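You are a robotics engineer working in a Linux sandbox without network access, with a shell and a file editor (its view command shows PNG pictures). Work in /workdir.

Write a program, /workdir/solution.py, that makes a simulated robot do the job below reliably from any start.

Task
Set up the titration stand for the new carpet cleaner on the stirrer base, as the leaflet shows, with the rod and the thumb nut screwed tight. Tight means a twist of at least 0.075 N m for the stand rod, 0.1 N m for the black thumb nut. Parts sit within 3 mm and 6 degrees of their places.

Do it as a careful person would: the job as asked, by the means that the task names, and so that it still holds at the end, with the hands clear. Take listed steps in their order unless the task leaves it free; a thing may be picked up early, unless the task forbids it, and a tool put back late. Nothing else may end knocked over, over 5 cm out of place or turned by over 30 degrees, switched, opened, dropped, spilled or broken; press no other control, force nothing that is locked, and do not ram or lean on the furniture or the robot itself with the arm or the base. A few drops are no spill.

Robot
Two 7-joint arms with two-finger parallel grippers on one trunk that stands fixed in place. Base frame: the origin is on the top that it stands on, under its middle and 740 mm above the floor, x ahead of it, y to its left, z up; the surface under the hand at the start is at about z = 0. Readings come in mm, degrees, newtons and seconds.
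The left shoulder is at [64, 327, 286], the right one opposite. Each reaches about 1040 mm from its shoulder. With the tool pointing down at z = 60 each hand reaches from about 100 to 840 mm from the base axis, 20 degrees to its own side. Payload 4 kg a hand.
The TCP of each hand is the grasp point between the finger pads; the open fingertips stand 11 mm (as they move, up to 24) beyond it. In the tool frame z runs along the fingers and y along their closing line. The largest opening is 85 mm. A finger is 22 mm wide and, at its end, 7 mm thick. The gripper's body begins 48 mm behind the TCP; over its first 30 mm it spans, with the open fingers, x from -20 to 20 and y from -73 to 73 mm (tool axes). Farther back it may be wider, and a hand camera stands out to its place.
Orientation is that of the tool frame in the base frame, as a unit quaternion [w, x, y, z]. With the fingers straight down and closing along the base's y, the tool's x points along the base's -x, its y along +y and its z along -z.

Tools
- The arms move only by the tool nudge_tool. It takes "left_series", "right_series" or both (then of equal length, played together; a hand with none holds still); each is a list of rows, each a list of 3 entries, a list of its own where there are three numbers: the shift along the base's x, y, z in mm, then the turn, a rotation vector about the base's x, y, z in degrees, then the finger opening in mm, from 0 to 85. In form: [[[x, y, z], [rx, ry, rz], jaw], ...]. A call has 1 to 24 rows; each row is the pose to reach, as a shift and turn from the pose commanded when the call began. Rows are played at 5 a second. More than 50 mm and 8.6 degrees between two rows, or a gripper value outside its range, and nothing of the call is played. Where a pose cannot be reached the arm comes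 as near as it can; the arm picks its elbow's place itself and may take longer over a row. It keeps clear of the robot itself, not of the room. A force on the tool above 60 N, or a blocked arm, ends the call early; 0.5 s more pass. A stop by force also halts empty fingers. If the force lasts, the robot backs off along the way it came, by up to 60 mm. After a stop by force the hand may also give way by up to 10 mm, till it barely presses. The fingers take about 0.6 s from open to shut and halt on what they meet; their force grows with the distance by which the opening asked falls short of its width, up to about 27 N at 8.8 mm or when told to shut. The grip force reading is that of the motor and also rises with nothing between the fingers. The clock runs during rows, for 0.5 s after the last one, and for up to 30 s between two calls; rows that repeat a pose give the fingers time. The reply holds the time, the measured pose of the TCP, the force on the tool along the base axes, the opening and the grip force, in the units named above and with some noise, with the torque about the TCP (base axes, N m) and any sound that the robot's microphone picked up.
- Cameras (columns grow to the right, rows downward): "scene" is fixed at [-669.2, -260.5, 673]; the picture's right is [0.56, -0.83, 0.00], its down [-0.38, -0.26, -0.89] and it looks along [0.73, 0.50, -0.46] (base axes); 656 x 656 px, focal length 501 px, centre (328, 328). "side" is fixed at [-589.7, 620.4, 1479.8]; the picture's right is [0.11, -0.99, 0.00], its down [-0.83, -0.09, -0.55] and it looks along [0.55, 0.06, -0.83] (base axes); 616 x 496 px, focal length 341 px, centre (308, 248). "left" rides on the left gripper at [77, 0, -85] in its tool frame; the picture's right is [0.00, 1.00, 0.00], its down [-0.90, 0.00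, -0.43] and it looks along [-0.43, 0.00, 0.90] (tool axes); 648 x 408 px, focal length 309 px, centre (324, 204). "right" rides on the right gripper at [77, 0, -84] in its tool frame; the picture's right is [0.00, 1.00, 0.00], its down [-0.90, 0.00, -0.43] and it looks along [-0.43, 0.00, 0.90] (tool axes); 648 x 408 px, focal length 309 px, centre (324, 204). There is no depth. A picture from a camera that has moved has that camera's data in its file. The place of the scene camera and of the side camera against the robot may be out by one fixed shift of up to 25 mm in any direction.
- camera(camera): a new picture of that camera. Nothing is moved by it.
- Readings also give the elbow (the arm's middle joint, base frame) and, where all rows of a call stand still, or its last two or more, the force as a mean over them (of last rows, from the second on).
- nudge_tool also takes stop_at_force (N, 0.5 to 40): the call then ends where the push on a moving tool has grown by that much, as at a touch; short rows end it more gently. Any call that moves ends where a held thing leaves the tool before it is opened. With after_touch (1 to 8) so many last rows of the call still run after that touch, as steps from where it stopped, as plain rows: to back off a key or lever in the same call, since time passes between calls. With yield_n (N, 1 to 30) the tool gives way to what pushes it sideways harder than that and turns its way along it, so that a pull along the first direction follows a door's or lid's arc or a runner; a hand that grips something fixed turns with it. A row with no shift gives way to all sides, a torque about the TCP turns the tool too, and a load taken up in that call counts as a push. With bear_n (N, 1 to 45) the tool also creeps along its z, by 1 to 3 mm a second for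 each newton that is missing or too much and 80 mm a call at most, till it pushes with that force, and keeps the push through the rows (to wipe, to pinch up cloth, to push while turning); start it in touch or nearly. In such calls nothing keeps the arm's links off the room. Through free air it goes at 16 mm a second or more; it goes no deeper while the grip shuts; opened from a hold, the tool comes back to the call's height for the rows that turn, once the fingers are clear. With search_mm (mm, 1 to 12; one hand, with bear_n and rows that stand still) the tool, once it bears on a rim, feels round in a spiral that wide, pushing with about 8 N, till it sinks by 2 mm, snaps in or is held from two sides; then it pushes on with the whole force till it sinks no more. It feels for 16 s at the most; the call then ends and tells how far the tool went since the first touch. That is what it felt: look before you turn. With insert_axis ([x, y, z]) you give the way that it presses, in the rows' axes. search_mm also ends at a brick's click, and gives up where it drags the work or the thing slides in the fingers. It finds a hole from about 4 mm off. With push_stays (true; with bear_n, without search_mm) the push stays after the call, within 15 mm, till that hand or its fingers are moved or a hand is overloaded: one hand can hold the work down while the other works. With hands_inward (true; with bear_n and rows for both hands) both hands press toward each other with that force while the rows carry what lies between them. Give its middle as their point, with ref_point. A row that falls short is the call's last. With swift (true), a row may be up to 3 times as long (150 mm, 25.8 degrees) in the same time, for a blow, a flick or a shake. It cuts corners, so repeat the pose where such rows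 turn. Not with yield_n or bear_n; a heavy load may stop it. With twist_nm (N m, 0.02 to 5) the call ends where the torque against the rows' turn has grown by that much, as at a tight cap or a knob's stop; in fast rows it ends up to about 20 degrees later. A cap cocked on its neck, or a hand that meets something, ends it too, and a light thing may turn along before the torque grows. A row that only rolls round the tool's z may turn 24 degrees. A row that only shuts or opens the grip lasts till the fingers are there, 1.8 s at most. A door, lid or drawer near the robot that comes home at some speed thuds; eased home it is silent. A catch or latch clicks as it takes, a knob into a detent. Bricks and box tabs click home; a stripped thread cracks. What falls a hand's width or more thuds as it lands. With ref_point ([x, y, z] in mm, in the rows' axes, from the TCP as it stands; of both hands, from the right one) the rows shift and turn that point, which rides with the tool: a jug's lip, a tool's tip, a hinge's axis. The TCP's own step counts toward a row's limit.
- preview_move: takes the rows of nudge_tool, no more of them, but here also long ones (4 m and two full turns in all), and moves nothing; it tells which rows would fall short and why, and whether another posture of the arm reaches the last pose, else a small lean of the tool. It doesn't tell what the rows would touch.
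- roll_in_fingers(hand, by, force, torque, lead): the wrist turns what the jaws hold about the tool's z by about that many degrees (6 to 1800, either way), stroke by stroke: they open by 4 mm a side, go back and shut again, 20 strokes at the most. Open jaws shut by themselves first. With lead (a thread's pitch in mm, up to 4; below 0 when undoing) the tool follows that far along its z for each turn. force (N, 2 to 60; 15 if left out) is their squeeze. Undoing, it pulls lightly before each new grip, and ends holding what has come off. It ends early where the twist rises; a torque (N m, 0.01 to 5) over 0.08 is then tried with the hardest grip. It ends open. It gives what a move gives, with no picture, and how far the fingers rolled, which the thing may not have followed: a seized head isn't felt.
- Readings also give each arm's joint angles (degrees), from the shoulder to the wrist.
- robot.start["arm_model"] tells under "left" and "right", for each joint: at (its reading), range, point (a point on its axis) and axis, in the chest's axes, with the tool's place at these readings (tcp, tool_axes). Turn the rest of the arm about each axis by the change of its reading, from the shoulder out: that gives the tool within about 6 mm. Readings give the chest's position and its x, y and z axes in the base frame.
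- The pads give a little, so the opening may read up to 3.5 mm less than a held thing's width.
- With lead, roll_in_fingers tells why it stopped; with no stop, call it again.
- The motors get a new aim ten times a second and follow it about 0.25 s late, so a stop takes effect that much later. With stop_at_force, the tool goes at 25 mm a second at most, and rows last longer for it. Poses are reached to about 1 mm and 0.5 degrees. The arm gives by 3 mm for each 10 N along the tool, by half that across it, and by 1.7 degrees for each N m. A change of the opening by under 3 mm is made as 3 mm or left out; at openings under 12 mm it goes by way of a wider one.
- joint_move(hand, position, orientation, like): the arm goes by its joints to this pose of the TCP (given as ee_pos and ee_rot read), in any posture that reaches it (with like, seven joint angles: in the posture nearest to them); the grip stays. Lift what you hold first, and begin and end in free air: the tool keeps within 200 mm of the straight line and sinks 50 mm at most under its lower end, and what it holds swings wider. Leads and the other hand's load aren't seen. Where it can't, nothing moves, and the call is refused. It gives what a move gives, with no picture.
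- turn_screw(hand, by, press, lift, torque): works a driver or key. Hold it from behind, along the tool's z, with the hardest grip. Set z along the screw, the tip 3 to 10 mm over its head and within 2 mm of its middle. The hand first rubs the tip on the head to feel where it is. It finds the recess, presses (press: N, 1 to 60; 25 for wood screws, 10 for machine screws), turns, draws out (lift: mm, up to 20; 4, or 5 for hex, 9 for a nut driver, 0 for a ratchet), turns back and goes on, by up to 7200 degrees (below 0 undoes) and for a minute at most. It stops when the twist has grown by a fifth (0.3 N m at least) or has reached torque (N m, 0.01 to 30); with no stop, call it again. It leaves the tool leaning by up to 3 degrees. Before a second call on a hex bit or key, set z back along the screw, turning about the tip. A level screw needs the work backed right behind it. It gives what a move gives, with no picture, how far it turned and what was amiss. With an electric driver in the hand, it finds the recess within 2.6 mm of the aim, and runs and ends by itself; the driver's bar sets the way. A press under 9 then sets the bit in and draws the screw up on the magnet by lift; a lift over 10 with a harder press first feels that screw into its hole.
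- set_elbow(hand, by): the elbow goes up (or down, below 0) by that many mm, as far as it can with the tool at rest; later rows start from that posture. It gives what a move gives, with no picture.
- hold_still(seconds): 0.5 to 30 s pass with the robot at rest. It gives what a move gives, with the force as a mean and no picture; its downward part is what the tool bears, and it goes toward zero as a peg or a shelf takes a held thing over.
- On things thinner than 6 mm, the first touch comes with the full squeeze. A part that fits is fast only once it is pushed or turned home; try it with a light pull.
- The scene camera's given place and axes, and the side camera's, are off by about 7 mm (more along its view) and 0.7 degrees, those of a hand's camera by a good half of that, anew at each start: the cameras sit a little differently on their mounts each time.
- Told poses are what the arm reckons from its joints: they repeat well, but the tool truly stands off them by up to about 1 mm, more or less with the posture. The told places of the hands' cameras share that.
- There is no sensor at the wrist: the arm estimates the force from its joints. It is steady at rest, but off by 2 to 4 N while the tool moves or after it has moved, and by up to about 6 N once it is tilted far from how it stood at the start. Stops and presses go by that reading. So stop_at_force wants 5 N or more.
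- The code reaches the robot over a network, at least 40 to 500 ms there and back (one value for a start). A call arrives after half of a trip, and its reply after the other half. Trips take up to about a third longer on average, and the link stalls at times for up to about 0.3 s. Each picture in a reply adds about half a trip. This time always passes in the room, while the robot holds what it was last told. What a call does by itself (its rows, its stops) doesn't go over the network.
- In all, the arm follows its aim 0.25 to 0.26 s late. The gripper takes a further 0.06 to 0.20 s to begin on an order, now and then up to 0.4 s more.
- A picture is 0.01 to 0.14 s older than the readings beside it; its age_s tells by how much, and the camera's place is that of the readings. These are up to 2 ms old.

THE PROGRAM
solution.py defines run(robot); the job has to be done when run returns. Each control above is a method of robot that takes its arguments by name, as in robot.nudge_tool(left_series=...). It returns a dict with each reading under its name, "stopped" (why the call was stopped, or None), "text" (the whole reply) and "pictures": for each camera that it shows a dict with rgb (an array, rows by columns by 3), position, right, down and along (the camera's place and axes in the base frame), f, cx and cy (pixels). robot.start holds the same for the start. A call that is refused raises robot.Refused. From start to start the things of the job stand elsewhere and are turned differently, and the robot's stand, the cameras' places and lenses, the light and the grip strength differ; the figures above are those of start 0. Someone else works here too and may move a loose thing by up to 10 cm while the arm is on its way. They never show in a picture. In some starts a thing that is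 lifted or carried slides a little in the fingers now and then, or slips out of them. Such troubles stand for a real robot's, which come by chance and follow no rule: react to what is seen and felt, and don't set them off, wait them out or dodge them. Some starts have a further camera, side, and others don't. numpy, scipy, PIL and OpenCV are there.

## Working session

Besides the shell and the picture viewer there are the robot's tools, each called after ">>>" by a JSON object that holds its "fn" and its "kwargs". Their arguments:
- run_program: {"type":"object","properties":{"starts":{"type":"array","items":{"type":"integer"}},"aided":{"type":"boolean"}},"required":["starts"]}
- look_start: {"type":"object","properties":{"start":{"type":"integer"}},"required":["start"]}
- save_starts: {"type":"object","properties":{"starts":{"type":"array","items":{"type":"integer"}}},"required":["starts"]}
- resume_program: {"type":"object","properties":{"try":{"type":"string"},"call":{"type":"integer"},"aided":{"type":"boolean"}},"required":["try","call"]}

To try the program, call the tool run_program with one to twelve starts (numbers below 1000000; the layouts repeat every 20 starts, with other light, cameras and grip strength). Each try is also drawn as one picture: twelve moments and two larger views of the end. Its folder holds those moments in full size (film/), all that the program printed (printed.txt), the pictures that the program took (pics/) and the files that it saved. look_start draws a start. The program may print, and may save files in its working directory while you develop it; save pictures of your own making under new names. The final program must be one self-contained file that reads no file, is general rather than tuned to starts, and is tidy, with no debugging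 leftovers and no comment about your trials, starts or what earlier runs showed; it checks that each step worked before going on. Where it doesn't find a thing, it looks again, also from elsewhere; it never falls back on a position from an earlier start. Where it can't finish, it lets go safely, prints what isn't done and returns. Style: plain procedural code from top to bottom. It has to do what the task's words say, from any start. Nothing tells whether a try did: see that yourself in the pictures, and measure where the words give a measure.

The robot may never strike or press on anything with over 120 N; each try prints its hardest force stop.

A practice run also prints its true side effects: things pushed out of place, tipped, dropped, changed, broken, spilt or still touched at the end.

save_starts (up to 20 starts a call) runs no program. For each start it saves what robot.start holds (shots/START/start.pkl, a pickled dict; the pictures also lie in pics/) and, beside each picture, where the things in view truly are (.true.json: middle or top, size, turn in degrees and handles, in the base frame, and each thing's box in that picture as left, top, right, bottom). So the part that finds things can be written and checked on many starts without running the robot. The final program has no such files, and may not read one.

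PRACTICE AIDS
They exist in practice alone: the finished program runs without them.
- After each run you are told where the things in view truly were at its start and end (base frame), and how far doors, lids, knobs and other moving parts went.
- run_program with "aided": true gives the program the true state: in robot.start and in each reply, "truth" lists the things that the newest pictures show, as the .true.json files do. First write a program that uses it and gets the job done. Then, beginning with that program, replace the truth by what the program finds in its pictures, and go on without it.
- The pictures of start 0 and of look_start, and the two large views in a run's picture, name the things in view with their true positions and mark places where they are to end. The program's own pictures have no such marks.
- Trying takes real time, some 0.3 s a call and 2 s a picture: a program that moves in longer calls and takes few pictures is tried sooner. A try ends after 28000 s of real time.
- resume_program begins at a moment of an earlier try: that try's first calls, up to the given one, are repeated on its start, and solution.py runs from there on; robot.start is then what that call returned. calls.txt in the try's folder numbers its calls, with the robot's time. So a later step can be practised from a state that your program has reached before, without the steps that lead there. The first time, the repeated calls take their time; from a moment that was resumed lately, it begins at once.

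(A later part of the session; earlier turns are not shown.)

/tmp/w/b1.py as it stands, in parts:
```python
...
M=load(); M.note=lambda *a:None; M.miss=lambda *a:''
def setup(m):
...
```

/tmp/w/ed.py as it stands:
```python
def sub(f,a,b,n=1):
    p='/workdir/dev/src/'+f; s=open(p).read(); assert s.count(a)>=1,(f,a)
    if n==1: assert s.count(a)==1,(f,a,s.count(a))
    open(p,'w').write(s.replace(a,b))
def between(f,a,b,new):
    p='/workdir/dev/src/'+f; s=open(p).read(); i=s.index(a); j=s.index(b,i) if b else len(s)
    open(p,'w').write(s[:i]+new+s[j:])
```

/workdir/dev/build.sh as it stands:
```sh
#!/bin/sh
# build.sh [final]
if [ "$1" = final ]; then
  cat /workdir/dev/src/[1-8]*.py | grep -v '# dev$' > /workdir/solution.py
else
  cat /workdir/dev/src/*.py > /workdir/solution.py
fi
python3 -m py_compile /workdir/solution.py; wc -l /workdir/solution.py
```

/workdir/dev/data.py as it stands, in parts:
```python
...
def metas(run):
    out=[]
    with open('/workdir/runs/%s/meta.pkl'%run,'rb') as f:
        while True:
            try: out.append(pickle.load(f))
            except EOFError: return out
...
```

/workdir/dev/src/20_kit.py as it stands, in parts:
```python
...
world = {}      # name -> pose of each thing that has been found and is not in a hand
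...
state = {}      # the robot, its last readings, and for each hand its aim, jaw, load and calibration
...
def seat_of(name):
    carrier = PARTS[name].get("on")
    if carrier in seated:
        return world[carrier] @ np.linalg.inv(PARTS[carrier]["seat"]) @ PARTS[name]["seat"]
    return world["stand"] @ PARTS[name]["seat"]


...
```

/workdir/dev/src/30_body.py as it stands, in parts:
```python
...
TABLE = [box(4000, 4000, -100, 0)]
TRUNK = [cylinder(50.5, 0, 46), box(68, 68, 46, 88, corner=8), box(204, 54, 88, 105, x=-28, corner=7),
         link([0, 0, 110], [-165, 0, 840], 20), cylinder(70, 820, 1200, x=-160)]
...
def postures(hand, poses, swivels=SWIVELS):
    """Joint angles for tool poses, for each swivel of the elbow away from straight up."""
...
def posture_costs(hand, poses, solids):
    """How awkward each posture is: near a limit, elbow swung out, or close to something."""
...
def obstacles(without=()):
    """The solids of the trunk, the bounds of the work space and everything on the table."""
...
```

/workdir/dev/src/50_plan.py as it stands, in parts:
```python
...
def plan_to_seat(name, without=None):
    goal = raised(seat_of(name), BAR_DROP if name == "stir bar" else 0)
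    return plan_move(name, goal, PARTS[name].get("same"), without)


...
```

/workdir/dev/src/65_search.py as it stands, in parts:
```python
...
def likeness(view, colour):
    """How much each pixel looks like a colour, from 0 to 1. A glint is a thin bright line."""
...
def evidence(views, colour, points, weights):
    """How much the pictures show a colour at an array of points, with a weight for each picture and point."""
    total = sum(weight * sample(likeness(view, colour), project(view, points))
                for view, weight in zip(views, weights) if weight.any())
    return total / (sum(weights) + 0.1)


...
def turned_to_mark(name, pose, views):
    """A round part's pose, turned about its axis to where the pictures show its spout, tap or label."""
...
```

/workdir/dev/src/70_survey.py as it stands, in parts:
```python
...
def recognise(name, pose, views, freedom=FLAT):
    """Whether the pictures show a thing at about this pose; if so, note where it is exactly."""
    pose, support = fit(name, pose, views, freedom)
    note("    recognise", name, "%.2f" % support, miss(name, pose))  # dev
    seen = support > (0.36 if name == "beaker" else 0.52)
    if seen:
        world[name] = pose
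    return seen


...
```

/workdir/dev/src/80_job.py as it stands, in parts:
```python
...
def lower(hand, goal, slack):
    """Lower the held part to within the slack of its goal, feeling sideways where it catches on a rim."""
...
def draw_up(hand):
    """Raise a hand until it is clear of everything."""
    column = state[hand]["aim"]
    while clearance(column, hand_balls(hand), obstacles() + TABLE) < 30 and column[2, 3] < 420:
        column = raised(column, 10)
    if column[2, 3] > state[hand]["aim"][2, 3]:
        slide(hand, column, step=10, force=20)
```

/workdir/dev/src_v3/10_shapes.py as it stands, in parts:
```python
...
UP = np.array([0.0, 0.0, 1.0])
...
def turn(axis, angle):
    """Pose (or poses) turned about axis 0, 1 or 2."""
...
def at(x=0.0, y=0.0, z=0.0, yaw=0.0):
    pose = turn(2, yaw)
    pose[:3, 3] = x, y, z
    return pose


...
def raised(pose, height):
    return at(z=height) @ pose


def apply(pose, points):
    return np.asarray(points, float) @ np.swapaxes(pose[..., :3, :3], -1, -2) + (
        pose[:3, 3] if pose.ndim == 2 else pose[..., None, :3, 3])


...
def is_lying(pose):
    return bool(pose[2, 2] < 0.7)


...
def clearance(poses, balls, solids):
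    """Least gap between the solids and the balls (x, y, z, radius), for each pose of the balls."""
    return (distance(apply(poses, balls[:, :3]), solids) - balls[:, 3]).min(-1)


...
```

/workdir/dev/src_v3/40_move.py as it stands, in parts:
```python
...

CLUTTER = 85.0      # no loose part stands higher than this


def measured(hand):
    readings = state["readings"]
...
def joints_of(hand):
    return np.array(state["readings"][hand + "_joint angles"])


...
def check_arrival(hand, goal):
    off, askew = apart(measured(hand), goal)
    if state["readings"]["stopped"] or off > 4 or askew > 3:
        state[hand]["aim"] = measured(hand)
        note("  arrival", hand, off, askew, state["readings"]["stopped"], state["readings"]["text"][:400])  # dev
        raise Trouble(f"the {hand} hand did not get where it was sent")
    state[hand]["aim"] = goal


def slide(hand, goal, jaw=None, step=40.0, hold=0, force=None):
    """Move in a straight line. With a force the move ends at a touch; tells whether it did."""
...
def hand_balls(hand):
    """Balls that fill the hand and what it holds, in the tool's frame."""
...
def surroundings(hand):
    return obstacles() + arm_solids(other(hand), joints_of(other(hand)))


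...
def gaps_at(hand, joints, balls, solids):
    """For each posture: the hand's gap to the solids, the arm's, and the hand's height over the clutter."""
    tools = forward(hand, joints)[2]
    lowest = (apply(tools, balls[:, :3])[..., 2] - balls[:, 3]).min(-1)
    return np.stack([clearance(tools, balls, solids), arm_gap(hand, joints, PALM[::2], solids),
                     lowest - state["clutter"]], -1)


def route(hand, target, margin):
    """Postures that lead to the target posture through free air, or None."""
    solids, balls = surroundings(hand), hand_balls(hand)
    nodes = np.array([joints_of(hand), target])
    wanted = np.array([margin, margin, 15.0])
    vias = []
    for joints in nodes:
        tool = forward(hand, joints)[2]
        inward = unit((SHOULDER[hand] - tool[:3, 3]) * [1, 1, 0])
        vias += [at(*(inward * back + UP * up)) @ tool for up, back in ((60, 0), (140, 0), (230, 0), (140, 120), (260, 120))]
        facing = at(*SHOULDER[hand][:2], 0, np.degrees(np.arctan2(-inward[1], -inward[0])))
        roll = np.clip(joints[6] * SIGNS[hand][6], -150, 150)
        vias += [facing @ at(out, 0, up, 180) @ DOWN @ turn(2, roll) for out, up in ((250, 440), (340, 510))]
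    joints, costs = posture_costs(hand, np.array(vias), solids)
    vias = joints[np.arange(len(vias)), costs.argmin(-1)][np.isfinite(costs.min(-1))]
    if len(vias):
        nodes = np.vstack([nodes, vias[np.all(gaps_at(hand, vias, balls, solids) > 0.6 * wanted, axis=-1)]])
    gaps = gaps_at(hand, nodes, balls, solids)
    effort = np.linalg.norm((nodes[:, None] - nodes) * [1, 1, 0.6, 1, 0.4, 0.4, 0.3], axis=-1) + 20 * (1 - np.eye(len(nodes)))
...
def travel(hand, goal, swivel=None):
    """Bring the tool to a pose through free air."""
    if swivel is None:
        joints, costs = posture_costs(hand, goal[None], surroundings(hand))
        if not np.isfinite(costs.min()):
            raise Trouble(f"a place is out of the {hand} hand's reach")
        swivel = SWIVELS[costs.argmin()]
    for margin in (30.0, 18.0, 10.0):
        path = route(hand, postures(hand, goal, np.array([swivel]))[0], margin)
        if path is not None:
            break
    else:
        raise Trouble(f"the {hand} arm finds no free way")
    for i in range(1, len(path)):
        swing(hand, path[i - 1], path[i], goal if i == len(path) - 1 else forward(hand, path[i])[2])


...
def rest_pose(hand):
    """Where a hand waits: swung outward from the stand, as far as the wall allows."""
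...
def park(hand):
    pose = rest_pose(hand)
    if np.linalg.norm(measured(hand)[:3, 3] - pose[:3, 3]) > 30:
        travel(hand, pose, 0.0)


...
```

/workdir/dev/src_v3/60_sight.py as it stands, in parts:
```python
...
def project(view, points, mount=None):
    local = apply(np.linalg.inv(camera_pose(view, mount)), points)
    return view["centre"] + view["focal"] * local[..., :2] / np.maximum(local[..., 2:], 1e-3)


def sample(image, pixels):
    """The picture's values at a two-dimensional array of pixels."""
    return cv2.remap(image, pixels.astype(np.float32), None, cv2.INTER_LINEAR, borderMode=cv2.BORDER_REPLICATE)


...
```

```bash
cd /workdir; cat dev/src/80_job.py dev/src/82_screw.py dev/src/84_bar.py dev/src/86_run.py dev/src/90_dev.py dev/exp_drop.py
```

```text
# ---------------------------------------------------------------- handling the parts

# Sideways steps, on a sunflower spiral, that are tried in turn when a part catches on a rim.
PECKS = [0.3 * np.sqrt(i) * np.array([np.cos(2.4 * i), np.sin(2.4 * i)]) for i in range(60)]


def is_empty(hand):
    return opening_of(hand) < 4.5


def check_hold(hand, freedom=(0, 0.5, 3, 0, 0, 2)):
    """Check that the hand still has its part, and measure how far that has slid in the fingers. Gives the picture."""
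    name, hold = state[hand]["load"]
    if is_empty(hand):
        raise Trouble(f"the {name} slipped out")
    view, grip = take_picture(hand), np.linalg.inv(hold)
    about = at(*grip[:3, 3], np.degrees(np.arctan2(-grip[0, 1], grip[1, 1])))
    best, pose = 0.35, view["tool"] @ hold
    for slid, reaches in [(0, NARROW)] + [(slid, WIDE) for slid in (0, 7, 14, 21) if freedom[2]]:
        fitted, support = fit(name, raised(view["tool"] @ hold, -slid), [view], freedom, reaches, about)
        if support > best + 0.07 * (reaches is WIDE) and name != "stir bar":
            best, pose = support, fitted
    note("    hold", name, "%.2f" % best, "op", opening_of(hand), (np.linalg.inv(view["tool"] @ hold @ about) @ pose @ about)[:3, 3], miss(name, pose))  # dev
    state[hand]["load"] = name, np.linalg.inv(view["tool"]) @ pose
    view["screens"] += placed(pose, SHAPES[name])
    return view


def pick(name, plan):
    hand = plan["hand"]
    note("plan", name, hand, "tilt", plan["tilt"], "cost %.1f" % plan["cost"], plan["point"], plan["opening"], np.array(plan["swivels"]))  # dev
    park(other(hand))
    state["grip"] = hand, world[name] @ plan["grip"]
    set_jaw(hand, plan["opening"], hold=0)
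    travel(hand, raised(world[name] @ plan["grip"], plan["above"]), plan["swivels"][0])
    check_surroundings(name, take_picture(hand))
    slide(hand, raised(world[name] @ plan["grip"], plan["low"]))
    check_surroundings(name, take_picture(hand))
    grasp = world[name] @ plan["grip"]
    slide(hand, raised(grasp, plan["low"]))
    if slide(hand, grasp, step=10, force=10):
        raise Trouble(f"the fingers met something at the {name}")
    set_jaw(hand, 0.0, hold=2)
    if abs(opening_of(hand) - plan["width"] + 1) > 4:
        set_jaw(hand, plan["opening"])
        raise Trouble(f"the fingers did not close on the {name}")
    state[hand]["origin"] = world.pop(name), plan
    state[hand]["load"] = name, np.linalg.inv(measured(hand)) @ state[hand]["origin"][0]
    if name in seated:
        seated.remove(name)
    check_hold(hand, (0, 2, 0, 0, 0, 2))
    slide(hand, raised(grasp, plan["lift"]), step=20)
    check_hold(hand)


def lower(hand, goal, slack):
    """Lower the held part to within the slack of its goal, feeling sideways where it catches on a rim."""
    centre, aside, level, tries = np.zeros(2), np.zeros(2), np.inf, 0
    while True:
        tool = at(*aside) @ goal @ np.linalg.inv(state[hand]["load"][1])
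        slide(hand, raised(tool, state[hand]["aim"][2, 3] - tool[2, 3]), hold=2)
        lag = (tool - measured(hand))[:2, 3]
        slide(hand, at(*lag, -3) @ tool, step=2, force=7)
        short = measured(hand)[2, 3] - tool[2, 3]
        note("    down %.1f" % short, aside, "lag", lag, measured(hand)[:2, 3] - tool[:2, 3], state["readings"][hand + "_ft_force"], str(state["readings"]["stopped"])[:60])  # dev
        if is_empty(hand):
            raise Trouble(f"the {state[hand]['load'][0]} slipped out")
        if short < slack:
            return
        rise(hand, 4)
        if short < level - 4:
            centre, level, tries = aside, short, 0
            check_hold(hand)
        if tries == len(PECKS):
            raise Trouble(f"the {state[hand]['load'][0]} does not go down")
        aside, tries = centre + PECKS[tries], tries + 1


def let_go(hand, pose, height):
    """Open the fingers and rise, leaving the part at this pose."""
    name = state[hand]["load"][0]
    for spare in (-3, 0.2, 4) if name == "stir bar" else (8,):
        set_jaw(hand, state[hand]["origin"][1]["width"] + spare)
    state[hand]["load"], world[name] = None, pose
    rise(hand, height)


def confirm_seat(hand, name):
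    """Check from where the hand is that a part stands where it was put, and measure it."""
    freedom = (0.5, 0.5, 3, 0, 0, 0) if "torque" in PARTS[name] else (3, 3, 0, 0, 0, 4)
    if not recognise(name, world[name], [take_picture(hand)], freedom):
        lose(name)


def check_twist(name):
    """A round part can twist in the fingers: see from all round where its tap or label points."""
    views = look_round(middle_of(name), 240, 58, 4)
    if views and recognise(name, world[name], views, (1, 1, 0, 0, 0, 0)):
        world[name] = turned_to_mark(name, world[name], views)
    note("  twist", name, len(views), "%.1f" % heading(np.linalg.inv(seat_of(name)) @ world[name]), miss(name, world[name]))  # dev


def put(name, plan, place=None):
    """Carry the held part to a resting place or, with none, to its seat."""
    hand, drop = plan["hand"], BAR_DROP if name == "stir bar" and place is None else 0.0
    thread = THREAD if "torque" in PARTS[name] and place is None else 0.0

    def goal():
        return (seat_of(name) if place is None else place) @ turn(2, plan["turn"])

    def over_goal(height):
        return raised(goal() @ np.linalg.inv(state[hand]["load"][1]), drop + height)

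    travel(hand, over_goal(plan["hover"]), plan["swivels"][1])
    view = check_hold(hand)
    if place is None:
        check_stand(view)
    slide(hand, over_goal(plan["hover"]))
    if not drop:
        lower(hand, goal(), thread + 4.5)
    elif slide(hand, over_goal(0), step=10, force=8):
        raise Trouble("the fingers met the beaker")
    let_go(hand, raised(goal(), thread), plan["hover"])
    note("SEAT", name, miss(name, world[name]))  # dev
    if drop:
        look_into_beaker(hand)
    else:
        confirm_seat(hand, name)


def put_back(hand):
    """Set what the hand holds down where it came from or, failing that, on a free place."""
    name, (origin, plan) = state[hand]["load"][0], state[hand]["origin"]
    for goal in [origin] + [on_table(name, at(*(place - origin)[:3, 3]) @ origin) for place in free_places(name)[:3]]:
        try:
            over = raised(goal @ np.linalg.inv(state[hand]["load"][1]), plan["lift"] + 15)
            travel(hand, over, plan["swivels"][0] if goal is origin else None)
            lower(hand, goal, 25)
            let_go(hand, goal, plan["lift"])
            return
        except Trouble:
            if not state[hand]["load"] or is_empty(hand):
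                raise
            draw_up(hand)
    raise Trouble(f"the {name} could not be set down")


def draw_up(hand):
    """Raise a hand until it is clear of everything."""
    column = state[hand]["aim"]
    while clearance(column, hand_balls(hand), obstacles() + TABLE) < 30 and column[2, 3] < 420:
        column = raised(column, 10)
    if column[2, 3] > state[hand]["aim"][2, 3]:
        slide(hand, column, step=10, force=20)


# ---------------------------------------------------------------- screwing

STROKE = 150.0      # how far the wrist rolls at a time


def plan_screwing(name, opening):
    """The hand, and the grip on the seated part from which its wrist rolls most freely."""
    width, point, rolls = PARTS[name]["width"], PARTS[name]["grips"][0], np.arange(0.0, STROKE + 1, 15)
    grips = seat_of(name) @ np.array([[grip_on(width, point, yaw - roll, 0.0) for roll in rolls] for yaw in YAWS])
    costs, choices = stroke_costs(grips, width, opening, 70, obstacles(without=[name]), [])[0], []
    for hand in HANDS:
        smooth = np.abs(np.diff(postures(hand, grips)[:, :, 0, 6], axis=1)).max(-1) < 30
        total = np.where(smooth, costs[hand].mean(-1) + costs[hand].max(-1), np.inf)
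        choices.append((total.min(), hand, total.argmin()))
    cost, hand, best = min(choices)
    note("screw", name, hand, cost)  # dev
    if not np.isfinite(cost):
        raise Trouble(f"no hand can turn the {name}")
    return hand, grips[best, 0]


def screw(name):
    """Turn a part that stands on its thread down until it is tight."""
    opening, level = PARTS[name]["width"] + 10, seat_of(name)[2, 3]
    hand, grip = plan_screwing(name, opening)
    park(other(hand))
    state["grip"] = hand, grip
    set_jaw(hand, opening, hold=0)
    travel(hand, raised(grip, 75), 0.0)
    confirm_seat(hand, name)
    for stroke in range(30):
        height = np.clip(world[name][2, 3] - level, -1.0, THREAD)
        if slide(hand, raised(grip, height), opening, step=10, force=None if stroke else 10):
            raise Trouble(f"the fingers met something at the {name}")
        reply = state["robot"].roll_in_fingers(hand=hand, by=STROKE, force=15, torque=PARTS[name]["torque"], lead=1.0)
        state["readings"] = reply
        state[hand]["aim"] = measured(hand)
        world[name] = raised(world[name], -reply["fingers rolled"] / 360)
        if reply["stopped"]:
            break
    note("  screwed", name, "%.1f" % (world[name][2, 3] - level), stroke, reply["stopped"], reply["fingers rolled"], reply[hand + "_ft_torque"])  # dev
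    rise(hand, 70)
    world[name] = seat_of(name)
    confirm_seat(hand, name)
    if "torque asked for" not in str(reply["stopped"]) or world[name][2, 3] > level + 3:
        raise Trouble(f"the {name} did not come tight on its seat")
    world[name] = seat_of(name)


# ---------------------------------------------------------------- the stir bar in the beaker

PROBE = "temperature probe"
FLOOR_RADIUS = 24.5     # how far from the beaker's middle the probe's tip may go
# Where the probe's tip can touch the bar, and the way that it pushes there, in the bar's frame.
PUSHES = [(np.array(point) * side, np.array(way) * side) for side in (1, -1) for point, way in
          [((along, -6, 0), (0, 1, 0)) for along in (-10, -5, 0, 5, 10)] + [((-16.5, 0, 0), (1, 0, 0))]]


def best_bar_pose(view, poses):
    """Of many poses, the one in which the bar is most evenly brighter than what is round it, and its score."""
    edge = np.vstack([spaced(LOOKS["stir bar"]["lines"][0], 1.5), [[15.2, 0, 4, 0, 1, 0], [-15.2, 0, 4, 0, -1, 0]] * 3])
    brightness, inward = np.log(view["image"].mean(-1) + 6), np.cross(UP, edge[:, 3:])
    inner, outer = (sample(brightness, project(view, apply(poses, edge[:, :3] + side * inward))) for side in (0.8, -0.8))
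    scores = np.tanh((inner - outer) / 0.08).mean(-1)
    return poses[scores.argmax()], scores.max()


def poses_round(pose, reach, pitch, swing, angle):
    """A grid of poses, shifted and turned from a pose."""
    steps = np.arange(-reach, reach + pitch / 2, pitch)
    shifts = np.array([at(x, y) for x in steps for y in steps])
    return (pose @ shifts[:, None] @ turn(2, np.arange(-swing, swing, angle))).reshape(-1, 4, 4)


def shows_bar_in_beaker(view):
    """Whether a picture shows the stir bar on the beaker's floor; if so, note where."""
    seat = seat_of("stir bar")
    poses = poses_round(seat, 22, 1, 90, 6)
    inside = np.linalg.norm(apply(poses, row((-13, 13), 0, 0, 2)) - seat[:3, 3], axis=-1).max(-1) < FLOOR_RADIUS
    pose, score = best_bar_pose(view, poses_round(best_bar_pose(view, poses[inside])[0], 1, 0.25, 5, 0.5))
    note("  in beaker %.2f" % score, (np.linalg.inv(seat) @ pose)[:2, 3], "%.0f" % heading(np.linalg.inv(seat) @ pose), miss("stir bar", pose))  # dev
    if score > 0.65:
        world["stir bar"] = pose
    return score > 0.65


def look_into_beaker(hand):
    """Find the stir bar from straight over the beaker; where a reflection hides it, from a little aside."""
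    aim = state[hand]["aim"]
    for aside in ((0, 0), (20, 0), (-10, 18), (-10, -18)):
        pose = at(*(seat_of("stir bar")[:3, 3] - apply(aim, CAMERA))[:2] + aside) @ aim
        while clearance(pose, hand_balls(hand), obstacles()) < 12:
            pose = raised(pose, 10)
        travel(hand, pose)
        view = check_hold(hand) if state[hand]["load"] else take_picture(hand)
        check_stand(view)
        if shows_bar_in_beaker(view):
            return
    lose("stir bar")


def bar_error(bar):
    """How far the bar is off its seat: the distance and the angle."""
    bar = np.linalg.inv(seat_of("stir bar")) @ bar
    return np.linalg.norm(bar[:2, 3]), abs(wrapped(2 * heading(bar))) / 2


def bar_is_centred():
    off, askew = bar_error(world["stir bar"])
    return off < 1.9 and askew < 3.8


def best_push():
    """Start and end of the push that brings the bar nearest to its seat; an off-centre push also turns it.

    Where the bar lies at the wall, the tip comes down on its sloping flank and wedges it away.
    """
    bar, centre, best = world["stir bar"], seat_of("stir bar")[:3, 3], (np.inf, None, None)
    own_seat = apply(world["stand"], PARTS[PROBE]["seat"][:3, 3] * [1, 1, 0]) + centre * UP
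    for point, way in PUSHES:
        gaps = [gap for gap in np.arange(3.5, -2.6, -1) if np.linalg.norm(apply(bar, point - way * gap) - centre) < FLOOR_RADIUS]
        lever = np.cross(point, way)[2]
        for length in np.arange(0.5, 8.1, 0.5) if gaps else []:
            ends = apply(bar, [point - way * gaps[0], point + way * length])
            share = length / (100 + lever ** 2)
            off, askew = bar_error(bar @ at(*(100 * share * way), np.degrees(lever * share)))
            cost = np.hypot(off, askew / 3) + max(0.0, 1.5 - gaps[0]) + 2 * (np.linalg.norm(ends - own_seat, axis=1).min() < 4)
            if cost < best[0]:
                best = cost, *ends
    note("  push", *[apply(np.linalg.inv(bar), p) for p in best[1:]], "%.1f" % best[0])  # dev
    return best[1:]


def centre_bar():
    """The fingers cannot reach the beaker's floor: where the bar has rolled aside, nudge it with the steel probe."""
    goal = raised(seat_of("stir bar"), 2.0)
    plan = None if bar_is_centred() else plan_move(PROBE, goal, None, "stir bar")
    if plan is None:
        return
    hand = plan["hand"]

    def tool_for(tip, height=0.0):
        return at(*(tip - goal[:3, 3])[:2], height) @ goal @ turn(2, plan["turn"]) @ np.linalg.inv(state[hand]["load"][1])

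    pick(PROBE, plan)
    travel(hand, tool_for(goal[:3, 3], 105), plan["swivels"][1])
    look_into_beaker(hand)
    for _ in range(20):
        if bar_is_centred():
            break
        start, end = best_push()
        travel(hand, tool_for(start, 105), plan["swivels"][1])
        check_hold(hand)
        slide(hand, tool_for(start, 105))
        if slide(hand, tool_for(start), step=4, force=7):
            note("  touched %.1f" % (measured(hand)[2, 3] - tool_for(start)[2, 3]), state["readings"][hand + "_ft_force"])  # dev
            rise(hand, 1.5)
        height = state[hand]["aim"][2, 3] - tool_for(start)[2, 3]
        if height < 4.5:
            slide(hand, tool_for(end, height), step=1.0, force=7)
            slide(hand, tool_for(end + unit(start - end), height))
        rise(hand, 105 - height)
        look_into_beaker(hand)
    put_back(hand)


# ---------------------------------------------------------------- the job

def note_drop(hand):
    """A part has left the fingers: it is thought to be back where it came from, on its seat, or under the hand."""
    name, hold = state[hand]["load"]
    under = at(*(measured(hand) @ hold)[:2, 3])
    places = [state[hand]["origin"][0], seat_of(name), under]
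    world[name] = next(place for place in places if np.linalg.norm((place - under)[:2, 3]) < 20)
    state[hand]["load"] = None
    lost.append(name)


def free_hands():
    """Bring both hands up, and set down what they hold."""
    for hand in HANDS:
        if state[hand]["load"]:
            set_jaw(hand, 0.0, hold=2)
            if is_empty(hand):
                note_drop(hand)
        draw_up(hand)
        if state[hand]["load"]:
            put_back(hand)


def recover():
    """After trouble: free the hands, and find the things that went astray."""
    free_hands()
    while lost:
        look_for(lost[0])
        lost.pop(0)


def is_on_seat(name):
    off = (np.linalg.inv(seat_of(name)) @ world[name])[:3, 3]
    if name == "stir bar":
        return np.linalg.norm(off) < FLOOR_RADIUS
    askew = apart(world[name], turned_like(name, seat_of(name), world[name]))[1]
    return np.linalg.norm(off[:2]) < 3 and off[2] < 4 + THREAD * ("torque" in PARTS[name]) and askew < 4.2


def bring_to_seat(name):
    """Move a part to its seat or, where no grip allows that yet, make way for that move."""
    if name in VIALS and world[name][2, 3] < 3 and not look_closely(name):
        lose(name)
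    plan = plan_to_seat(name)
    mover, plan, place = (name, plan, None) if plan else plan_making_way(name)
    pick(mover, plan)
    put(mover, plan, place)
    if place is None and name in VIALS + ["burette"]:
        check_twist(name)


def install(name):
    """Set up one part, starting over after any trouble."""
    troubled = False
    for _ in range(12):
        try:
            state["grip"] = None
            if troubled:
                recover()
                troubled = False
            if not is_on_seat(name):
                bring_to_seat(name)
            if is_on_seat(name):
                if name not in seated:
                    seated.append(name)
                if "torque" in PARTS[name]:
                    screw(name)
                if name == "stir bar":
                    centre_bar()
                return
        except Trouble as trouble:
            print(f"{name}: {trouble}")
            note("TROUBLE", name, trouble)  # dev
            troubled = True
            if state["grip"] and not lost:
                mishaps.append(state["grip"])
    raise Trouble(f"the {name} could not be set up")


def run(robot):
    for record in (world, seated, lost, mishaps):
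        record.clear()
    state.update(robot=robot, readings=robot.start, clutter=285.0)
    for hand in HANDS:
        state[hand] = dict(jaw=85.0, load=None, mount=np.zeros(6), shift=np.zeros(3))
        state[hand]["aim"] = measured(hand)
    to_do = list(PARTS)
    try:
        survey()
        while to_do:
            install(to_do[0])
            to_do.pop(0)
    except Trouble as trouble:
        print(f"Stopped: {trouble}.")
        note("STOPPED", trouble)  # dev
    if "stir bar" in seated and not bar_is_centred():
        to_do.append("centring the stir bar")
    try:
        free_hands()
        for hand in HANDS if "stand" in world else []:
            park(hand)
    except Trouble as trouble:
        to_do.append(f"drawing the hands back ({trouble})")
    report()  # dev
    print("Not done: " + ", ".join(to_do) + "." if to_do else "The titration stand is set up.")


# ---------------------------------------------------------------- development only
import pickle, sys, time
TRUE = {'titration beaker':'beaker','large stir bar':'stir bar','long red spacer':'long red spacer','short black spacer':'short black spacer','electrode head':'electrode head','plug-head pH electrode':'pH electrode','temperature probe':'temperature probe','short burette':'burette','burette arm':'burette arm','burette funnel':'funnel','green cleaner vial':'green vial','yellow cleaner vial':'yellow vial','stand rod':'stand rod','black thumb nut':'thumb nut','leaflet':'leaflet','titration stirrer base':'stand'}
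np.set_printoptions(precision=1, suppress=True, linewidth=200)
SEEN = {}
def note(*a):
    with open('log.txt', 'a') as f: print('%6.1f' % state['readings']['time_s'], *a, file=f)
def keep(hand):
    r = state['last']
    for t in r.get('truth') or []:
        if t['name'] in TRUE and 'centre' in t:
            n = TRUE[t['name']]
            SEEN[n] = at(t['centre'][0], t['centre'][1], t['foot_top_z'][0], t['yaw']) @ at(y={'stand': 6.5, 'burette': -4.5, 'leaflet': -96.5}.get(n, 0)), t['tilt']
    if 'stand' in SEEN: SEEN['rack'] = SEEN['stand'][0] @ at(250, 40), 0
    f = sys._getframe(2)
    m = dict(hand=hand, tag='%s:%s' % (f.f_code.co_name, f.f_locals.get('name', '')), caller=f.f_back.f_code.co_name, pic=r['pictures'][hand], truth=r.get('truth'), tool=at(*-state[hand]['shift']) @ measured(hand), opening=opening_of(hand), joints={h: joints_of(h) for h in HANDS}, load=state[hand]['load'], world=dict(world), seated=list(seated), t=state['readings']['time_s'], cal={h: (state[h]['mount'].copy(), state[h]['shift'].copy()) for h in HANDS})
    with open('meta.pkl', 'ab') as f: pickle.dump(m, f)
def miss(name, pose):
    if name not in SEEN: return ''
    return 'err %s yaw %.0f tilt %s' % (pose[:3, 3] - SEEN[name][0][:3, 3], wrapped(heading(pose) - heading(SEEN[name][0])), SEEN[name][1])
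def report():
    note('END cpu %.0f' % time.process_time())
def EXP(): return False


# experiment: drop the listed parts once each over a free place
_put = put
DROP = []
_run = run
def run(robot):
    DROP[:] = [str(n) for n in np.random.default_rng(int(abs(robot.start['left_ee_pos'][1] * 10))).permutation(DROPLIST)[:DROPCOUNT]]
    print(DROP)
    _run(robot)
def put(name, plan, place=None):
    if name not in DROP or place is not None:
        return _put(name, plan, place)
    DROP.remove(name)
    hand = plan['hand']
    rng = np.random.default_rng(int(abs(state['robot'].start['left_ee_pos'][0] * 10)) + len(DROP))
    height = float(rng.choice([100, 140, 200]))
    places = np.array([world["stand"] @ at(x, y) for x in range(-400, 251, 40) for y in range(-160, 201, 40)])
    room = np.minimum(distance(places[:, :3, 3] + 30 * UP, obstacles(), 110.0), distance(places[:, :3, 3] + 150 * UP, obstacles(), 110.0))
    far = np.linalg.norm(places[:, :2, 3] - world["stand"][:2, 3], axis=1)
    now = measured(hand) @ state[hand]['load'][1]
    for p in places[np.argsort(far / 12 - room)[:20]]:
        try:
            travel(hand, at(*(p - now)[:2, 3], height - now[2, 3]) @ measured(hand))
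            break
        except Trouble:
            pass
    v = rng.normal(size=2) * 5
    rows = [[[v[0] * k, v[1] * k, 0], [0, 0, 0], plan['opening'] if k > 1 else 0.0] for k in range(1, 6)]
    state['readings'] = state['robot'].nudge_tool(**{hand + '_series': rows})
    state[hand].update(aim=measured(hand), jaw=plan['opening'])
    note('DROP', name, height, measured(hand)[:3, 3], state['readings']['stopped'], state['readings'].get('sound'))
    raise Trouble('dropped')
```

```bash
cd /workdir; cp -r dev/src dev/src_v4; ls runs | tail -15; grep -h "TROUBLE\|STOPPED" runs/029_*/log.txt | grep -v dropped | awk '{$1=""; print}' | sort | uniq -c | sort -rn | head -30; grep -l "free way" runs/02*/log.txt; cat /tmp/w/b1.py
```

```text
028_start26
028_start27
028_start28
028_start29
028_start30
028_start32
028_start33
028_start34
028_start39
029_start26
029_start28
029_start32
029_start35
029_start36
029_start39
     11  TROUBLE stand rod the left arm finds no free way
     11  TROUBLE beaker not found: beaker
     10  TROUBLE stand rod the stand rod is not where it was
      8  TROUBLE burette the left hand did not get where it was sent
      2  TROUBLE burette the left arm finds no free way
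      2  STOPPED the stand rod could not be set up
      1  TROUBLE stand rod the left hand did not get where it was sent
      1  TROUBLE stand rod the beaker is not where it was
      1  TROUBLE funnel the funnel was not found
      1  TROUBLE burette the fingers did not close on the burette
      1  TROUBLE burette the burette has shifted
      1  TROUBLE burette arm the right hand did not get where it was sent
      1  TROUBLE beaker the beaker does not go down
      1  STOPPED the burette could not be set up
      1  STOPPED the beaker could not be set up
runs/029_start26/log.txt
runs/029_start35/log.txt
import sys; sys.path.insert(0,'/workdir/dev')
from off import *; from data import *
M=load(); M.note=lambda *a:None; M.miss=lambda *a:''
def setup(m):
    M.world.clear(); M.world.update(m['world']); M.seated[:]=m['seated']
    M.state.update(clutter=85)
    for h in M.HANDS: M.state[h]=dict(mount=m['cal'][h][0],shift=m['cal'][h][1],load=m['load'] if h==m['hand'] else None,jaw=m['opening'])
    from scipy.spatial.transform import Rotation
    x,y,z,w=Rotation.from_matrix(m['tool'][:3,:3]).as_quat()
    R={m['hand']+'_ee_pos':m['tool'][:3,3],m['hand']+'_ee_rot':[w,x,y,z],m['hand']+'_opening':m['opening']}
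    for h in M.HANDS: R[h+'_joint angles']=m['joints'][h]
    M.state['readings']=R
    v=M.view_of(m['hand'],m['pic'])
    return v
def bar_views():
    for run in ['025_start2','025_start5','025_start16','025_start19']:
        for m in metas(run):
            if m['tag'].startswith('look_into') or m['caller']=='look_into_beaker':
                yield run,m
if __name__=='__main__':
    ims=[];cnt={}
    for run,m in bar_views():
        cnt[run]=cnt.get(run,0)+1
        if cnt[run] not in (1,2,5,9,12): continue
        v=setup(m); c=M.project(v,M.seat_of('stir bar')[:3,3]); x,y=int(c[0]),int(c[1])
        im=m['pic']['rgb'][max(0,y-60):y+60,x-60:x+60]
        ims.append(lab(cv2.resize(im,None,fx=3,fy=3,interpolation=cv2.INTER_CUBIC),'%s %d h%.0f'%(run,cnt[run],M.camera_pose(v)[2,3])))
    print(cnt); tile(ims,W=1850)
```

```bash
cd /workdir; grep -n -B12 -A6 -m1 "free way" runs/029_start26/log.txt | cut -c1-260; echo ------; grep -n -B14 -A8 -m1 "did not get" runs/029_start35/log.txt | cut -c1-420; echo; grep -n -B5 -A3 "free way" runs/029_start35/log.txt | cut -c1-300; grep -l "not found: beaker" runs/029*/log.txt;  grep -l "the stand rod is not where" runs/029*/log.txt
```

```text
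288-1841.2 TROUBLE burette dropped
289-1903.7     find burette lying 1.01 0.72 err [ 62.1 -48.7  17.5] yaw -2 tilt 90
290-1903.7     find burette lying 1.01 0.51 err [-63.   55.   17.1] yaw 2 tilt 90
291-1903.7     find burette lying 0.79 0.39 err [-9.2 10.4 22. ] yaw -165 tilt 90
292-1903.7     find burette lying 0.79 0.28 err [125.5 -88.9  17. ] yaw -176 tilt 90
293-1960.1     find burette lying 1.00 0.74 err [ 62.2 -48.2  17.6] yaw -1 tilt 90
294-1960.1     find burette lying 1.00 0.48 err [-63.2  55.1  22.4] yaw -155 tilt 90
295-1960.1 plan burette left tilt 36.0 cost 15.3 (0, 157) 20 [30.  0.]
296-1977.4     recognise burette 0.69 err [ 61.3 -48.4  17.6] yaw -1 tilt 90
297-1980.3     recognise burette 0.72 err [ 61.6 -48.4  17.6] yaw -1 tilt 90
298-1986.7     hold burette 0.79 op 11.0 [ 0.  -0.4 -0. ] err [ 62.  -47.9  17.6] yaw -1 tilt 90
299-1990.3     hold burette 0.77 op 11.0 [ 0.   0.2 -0.3] err [ 61.7 -47.9  17.2] yaw -1 tilt 90
300:1990.3 TROUBLE burette the left arm finds no free way
301-2014.7     down -0.7 [0. 0.] lag [-0.2  0.3] [ 0.2 -0.1] [-0.6, -0.3, 3.9] stopped in row 22 (left hand): the force on the tool changed
302-2017.8 plan burette left tilt 36.0 cost 17.1 (0, 157) 30 [30.  0.]
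303-2022.0     recognise burette 0.69 err [ 61.  -48.1  17.6] yaw -1 tilt 90
304-2024.8     recognise burette 0.72 err [ 61.6 -48.2  17.6] yaw -1 tilt 90
305-2031.3     hold burette 0.75 op 11.0 [-0.  -0.4 -0. ] err [ 62.  -47.6  17.6] yaw 0 tilt 90
306-2034.9     hold burette 0.77 op 11.0 [-0.   0.4 -0.3] err [ 62.2 -48.   17.8] yaw -1 tilt 90
------

25- 201.4     recognise stand rod 0.79 err [-0.6  0.8  0. ] yaw 0 tilt 0
26- 208.9     hold stand rod 0.65 op 12.0 [ 0.  -0.5  0. ] err [-0.1  0.6 -0. ] yaw 0 tilt 0
27- 212.2     hold stand rod 0.79 op 12.0 [0.  0.1 0.1] err [-0.   0.6 -0.1] yaw 0 tilt 0
28- 218.3 DROP stand rod 140.0 [ 165.7 -221.4  289.2] None None
29- 218.3 TROUBLE stand rod dropped
30: 220.0 TROUBLE stand rod the left arm finds no free way
31: 220.0 TROUBLE stand rod the left arm finds no free way
32: 220.0 TROUBLE stand rod the left arm finds no free way
33: 220.0 TROUBLE stand rod the left arm finds no free way
34: 220.0 TROUBLE stand rod the left arm finds no free way
35: 220.0 TROUBLE stand rod the left arm finds no free way
36: 220.0 TROUBLE stand rod the left arm finds no free way
37: 220.0 TROUBLE stand rod the left arm finds no free way
38: 220.0 TROUBLE stand rod the left arm finds no free way
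39: 220.0 TROUBLE stand rod the left arm finds no free way
40: 220.0 TROUBLE stand rod the left arm finds no free way
41- 220.0 STOPPED the stand rod could not be set up
42- 220.0 END cpu 37
runs/029_start36/log.txt
runs/029_start28/log.txt
```

```bash
cd /workdir; cat > /tmp/w/f1.py <<'EOF'
import sys; sys.path.insert(0,'/tmp/w')
from ed import *
sub('65_search.py','''    total = sum(weight * sample(likeness(view, colour), project(view, points))
                for view, weight in zip(views, weights) if weight.any())
    return total / (sum(weights) + 0.1)''','''    total = np.zeros(points.shape[:2], np.float32)
    for view, weight in zip(views, weights):
        if weight.any():
            total += weight * sample(likeness(view, colour), project(view, points))
    return total / (sum(weights) + 0.1)''')
sub('70_survey.py','seen = support > (0.36 if name == "beaker" else 0.52)','seen = support > (0.36 if name == "beaker" or is_lying(pose) else 0.52)')
sub('40_move.py','or off > 4 or askew > 3','or off > 6 or askew > 3')
between('80_job.py','def draw_up(hand):',None,'''def draw_up(hand):
    """Raise a hand until it is clear of the table and of the things on it, as far as the arm allows."""
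    column, solids = state[hand]["aim"], obstacles()[len(TRUNK):] + TABLE
    while clearance(column, hand_balls(hand), solids) < 30 and column[2, 3] < 420:
        column = raised(column, 10)
    if column[2, 3] > state[hand]["aim"][2, 3]:
        try:
            slide(hand, column, step=10, force=20)
        except Trouble as trouble:
            print(f"Rising: {trouble}.")
''')
sub('80_job.py','lower(hand, goal(), thread + 4.5)','lower(hand, goal(), 4.5 if name in ("electrode head", "burette arm") else 10.5)')
sub('80_job.py','''    if views and recognise(name, world[name], views, (1, 1, 0, 0, 0, 0)):
        world[name] = turned_to_mark(name, world[name], views)
''','''    if views and recognise(name, world[name], views, (1, 1, 0, 0, 0, 0)):
        world[name] = turned_to_mark(name, world[name], views)
        recognise(name, world[name], views, (1, 1, 0, 0, 0, 8))
''')
sub('86_run.py','and askew < 4.2','and askew < (5 if name == "beaker" else 3.5)')
sub('86_run.py','''                return
        except Trouble as trouble:''','''                return
        except (Trouble, state["robot"].Refused) as trouble:''')
sub('86_run.py','''            to_do.pop(0)
    except Trouble as trouble:''','''            to_do.pop(0)
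    except (Trouble, robot.Refused) as trouble:''')
sub('86_run.py','''            park(hand)
    except Trouble as trouble:''','''            park(hand)
    except (Trouble, robot.Refused) as trouble:''')
EOF
python3 /tmp/w/f1.py; sh dev/build.sh
cat > /tmp/w/r1.py <<'EOF'
from b1 import *
import time
ms=list(metas('029_start26'))
a=[m for m in ms if 1975<m['t']<1982][-1]; b=[m for m in ms if 1988<m['t']<1991][-1]
setup(a); plan=M.plan_to_seat('burette'); print(plan['hand'],plan['tilt'],plan['swivels'],plan['cost'],plan['hover'])
setup(b); hand=b['hand']
goal=M.raised(M.seat_of('burette')@M.turn(2,plan['turn'])@np.linalg.inv(b['load'][1]),plan['hover'])
tj=M.postures(hand,goal,np.array([plan['swivels'][1]]))[0]
print(M.joints_of(hand),tj,b['tool'][:3,3],goal[:3,3])
S,B=M.surroundings(hand),M.hand_balls(hand)
print(M.gaps_at(hand,np.array([M.joints_of(hand),tj]),B,S))
for mg in (30,18,10):
    t=time.time(); print(M.route(hand,tj,mg),time.time()-t)
ms=list(metas('029_start35')); b=ms[-1]; setup(b); hand='left'
M.state['left']['load']=None
pose=M.at(165.7-b['tool'][0,3],-221.4-b['tool'][1,3],289.2-b['tool'][2,3])@b['tool']
j,c=M.posture_costs(hand,pose[None],M.surroundings(hand)); j=j[0][c[0].argmin()]
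M.state['readings']['left_joint angles']=j; M.state['readings']['left_opening']=0
tj=M.postures(hand,M.rest_pose(hand),np.array([0.]))[0]; print(j,tj)
S,B=M.surroundings(hand),M.hand_balls(hand)
print(M.gaps_at(hand,np.array([j,tj]),B,S))
for mg in (30,18,10):
    t=time.time(); print(M.route(hand,tj,mg),time.time()-t)
EOF
cd /tmp/w; python3 r1.py
```

```text
1727 /workdir/solution.py
left 36.0 (np.float64(30.0), np.float64(0.0)) 13.847153848360094 56.0
[-123.    45.8   49.3  137.8   -4.    57.1 -139.4] [ -8.25  13.02   0.02  95.98 -29.72  92.22 -52.85] [-14.7 278.1 129.8] [372.25 220.44 343.57]
[[ 5.96 25.11 25.77]
 [15.98 72.49 81.  ]]
None 0.06052756309509277
None 0.06263136863708496
None 0.06143975257873535
[79.21 36.19  0.01 58.72  0.1  85.14 25.99] [-77.01  -6.05  -0.03  95.13  -0.    90.92   0.  ]
[[ 19.39  11.69 180.15]
 [ 60.    76.3  290.97]]
None 0.030428171157836914
None 0.03141069412231445
None 0.02711343765258789
```

```bash
cd /workdir; cat > /tmp/w/f2.py <<'EOF'
import sys; sys.path.insert(0,'/tmp/w')
from ed import *
sub('40_move.py','''def route(hand, target, margin):
    """Postures that lead to the target posture through free air, or None."""''','''def route(hand, target, margin, detours):
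    """Postures that lead to the target posture through free air, or None. Detours are shifts from either end to try."""''')
sub('40_move.py','''        vias += [at(*(inward * back + UP * up)) @ tool for up, back in ((60, 0), (140, 0), (230, 0), (140, 120), (260, 120))]
''','''        shifts = [inward * back + UP * up for up, back in ((60, 0), (140, 0), (230, 0), (140, 120), (260, 120))]
        vias += [at(*shift) @ tool for shift in shifts + detours]
''')
sub('40_move.py','''    for margin in (30.0, 18.0, 10.0):
        path = route(hand, postures(hand, goal, np.array([swivel]))[0], margin)
''','''    for margin, detours in ((30.0, []), (18.0, []), (10.0, []), (18.0, DETOURS), (10.0, DETOURS)):
        path = route(hand, postures(hand, goal, np.array([swivel]))[0], margin, detours)
''')
sub('40_move.py','''CLUTTER = 85.0      # no loose part stands higher than this
''','''CLUTTER = 85.0      # no loose part stands higher than this
DETOURS = [apply(turn(2, bearing), [out, 0, up])
           for bearing in np.arange(0.0, 360, 45) for out, up in ((70, 30), (130, 120), (220, 60), (220, 240))]
''')
EOF
python3 /tmp/w/f2.py; sh dev/build.sh; cd /tmp/w; sed -i 's/M.route(hand,tj,mg)/M.route(hand,tj,mg,M.DETOURS)/' r1.py; python3 r1.py
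```

```text
1730 /workdir/solution.py
left 36.0 (np.float64(30.0), np.float64(0.0)) 13.847153848360094 56.0
[-123.    45.8   49.3  137.8   -4.    57.1 -139.4] [ -8.25  13.02   0.02  95.98 -29.72  92.22 -52.85] [-14.7 278.1 129.8] [372.25 220.44 343.57]
[[ 5.96 25.11 25.77]
 [15.98 72.49 81.  ]]
[[-123.     45.8    49.3   137.8    -4.     57.1  -139.4 ]
 [-122.61   47.41   41.88   95.68   -6.59   97.56 -149.6 ]
 [ -13.59   19.61    0.01   81.16  -28.27  101.92  -52.32]
 [  -8.25   13.02    0.02   95.98  -29.72   92.22  -52.85]] 0.37094569206237793
[[-123.     45.8    49.3   137.8    -4.     57.1  -139.4 ]
 [-114.62   35.68   53.34  109.8     0.03   95.51 -145.29]
 [ -13.59   19.61    0.01   81.16  -28.27  101.92  -52.32]
 [  -8.25   13.02    0.02   95.98  -29.72   92.22  -52.85]] 0.24302196502685547
[[-123.     45.8    49.3   137.8    -4.     57.1  -139.4 ]
 [-114.62   35.68   53.34  109.8     0.03   95.51 -145.29]
 [  -8.24   11.09    0.02   87.2   -30.36  101.51  -58.25]
 [  -8.25   13.02    0.02   95.98  -29.72   92.22  -52.85]] 0.17504024505615234
[79.21 36.19  0.01 58.72  0.1  85.14 25.99] [-77.01  -6.05  -0.03  95.13  -0.    90.92   0.  ]
[[ 19.39  11.69 180.15]
 [ 60.    76.3  290.97]]
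[[ 79.21  36.19   0.01  58.72   0.1   85.14  25.99]
 [ 77.69  25.47   0.01  71.33   0.1   83.25  27.52]
 [ 79.12  -8.31  -0.02  89.69  -0.    98.62  26.  ]
 [-77.01  -6.05  -0.03  95.13  -0.    90.92   0.  ]] 0.15277361869812012
[[ 79.21  36.19   0.01  58.72   0.1   85.14  25.99]
 [ 77.69  25.47   0.01  71.33   0.1   83.25  27.52]
 [ 72.45   5.06   0.04  93.44   0.11  81.54  32.79]
 [-77.01  -6.05  -0.03  95.13  -0.    90.92   0.  ]] 0.15346550941467285
[[ 79.21  36.19   0.01  58.72   0.1   85.14  25.99]
 [ 72.45   5.06   0.04  93.44   0.11  81.54  32.79]
 [-77.01  -6.05  -0.03  95.13  -0.    90.92   0.  ]] 0.07529950141906738
```

```bash
cd /workdir; sh dev/build.sh final; grep -n "note(\|miss(\|keep(\|# dev" solution.py
```

```text
1684 /workdir/solution.py
```

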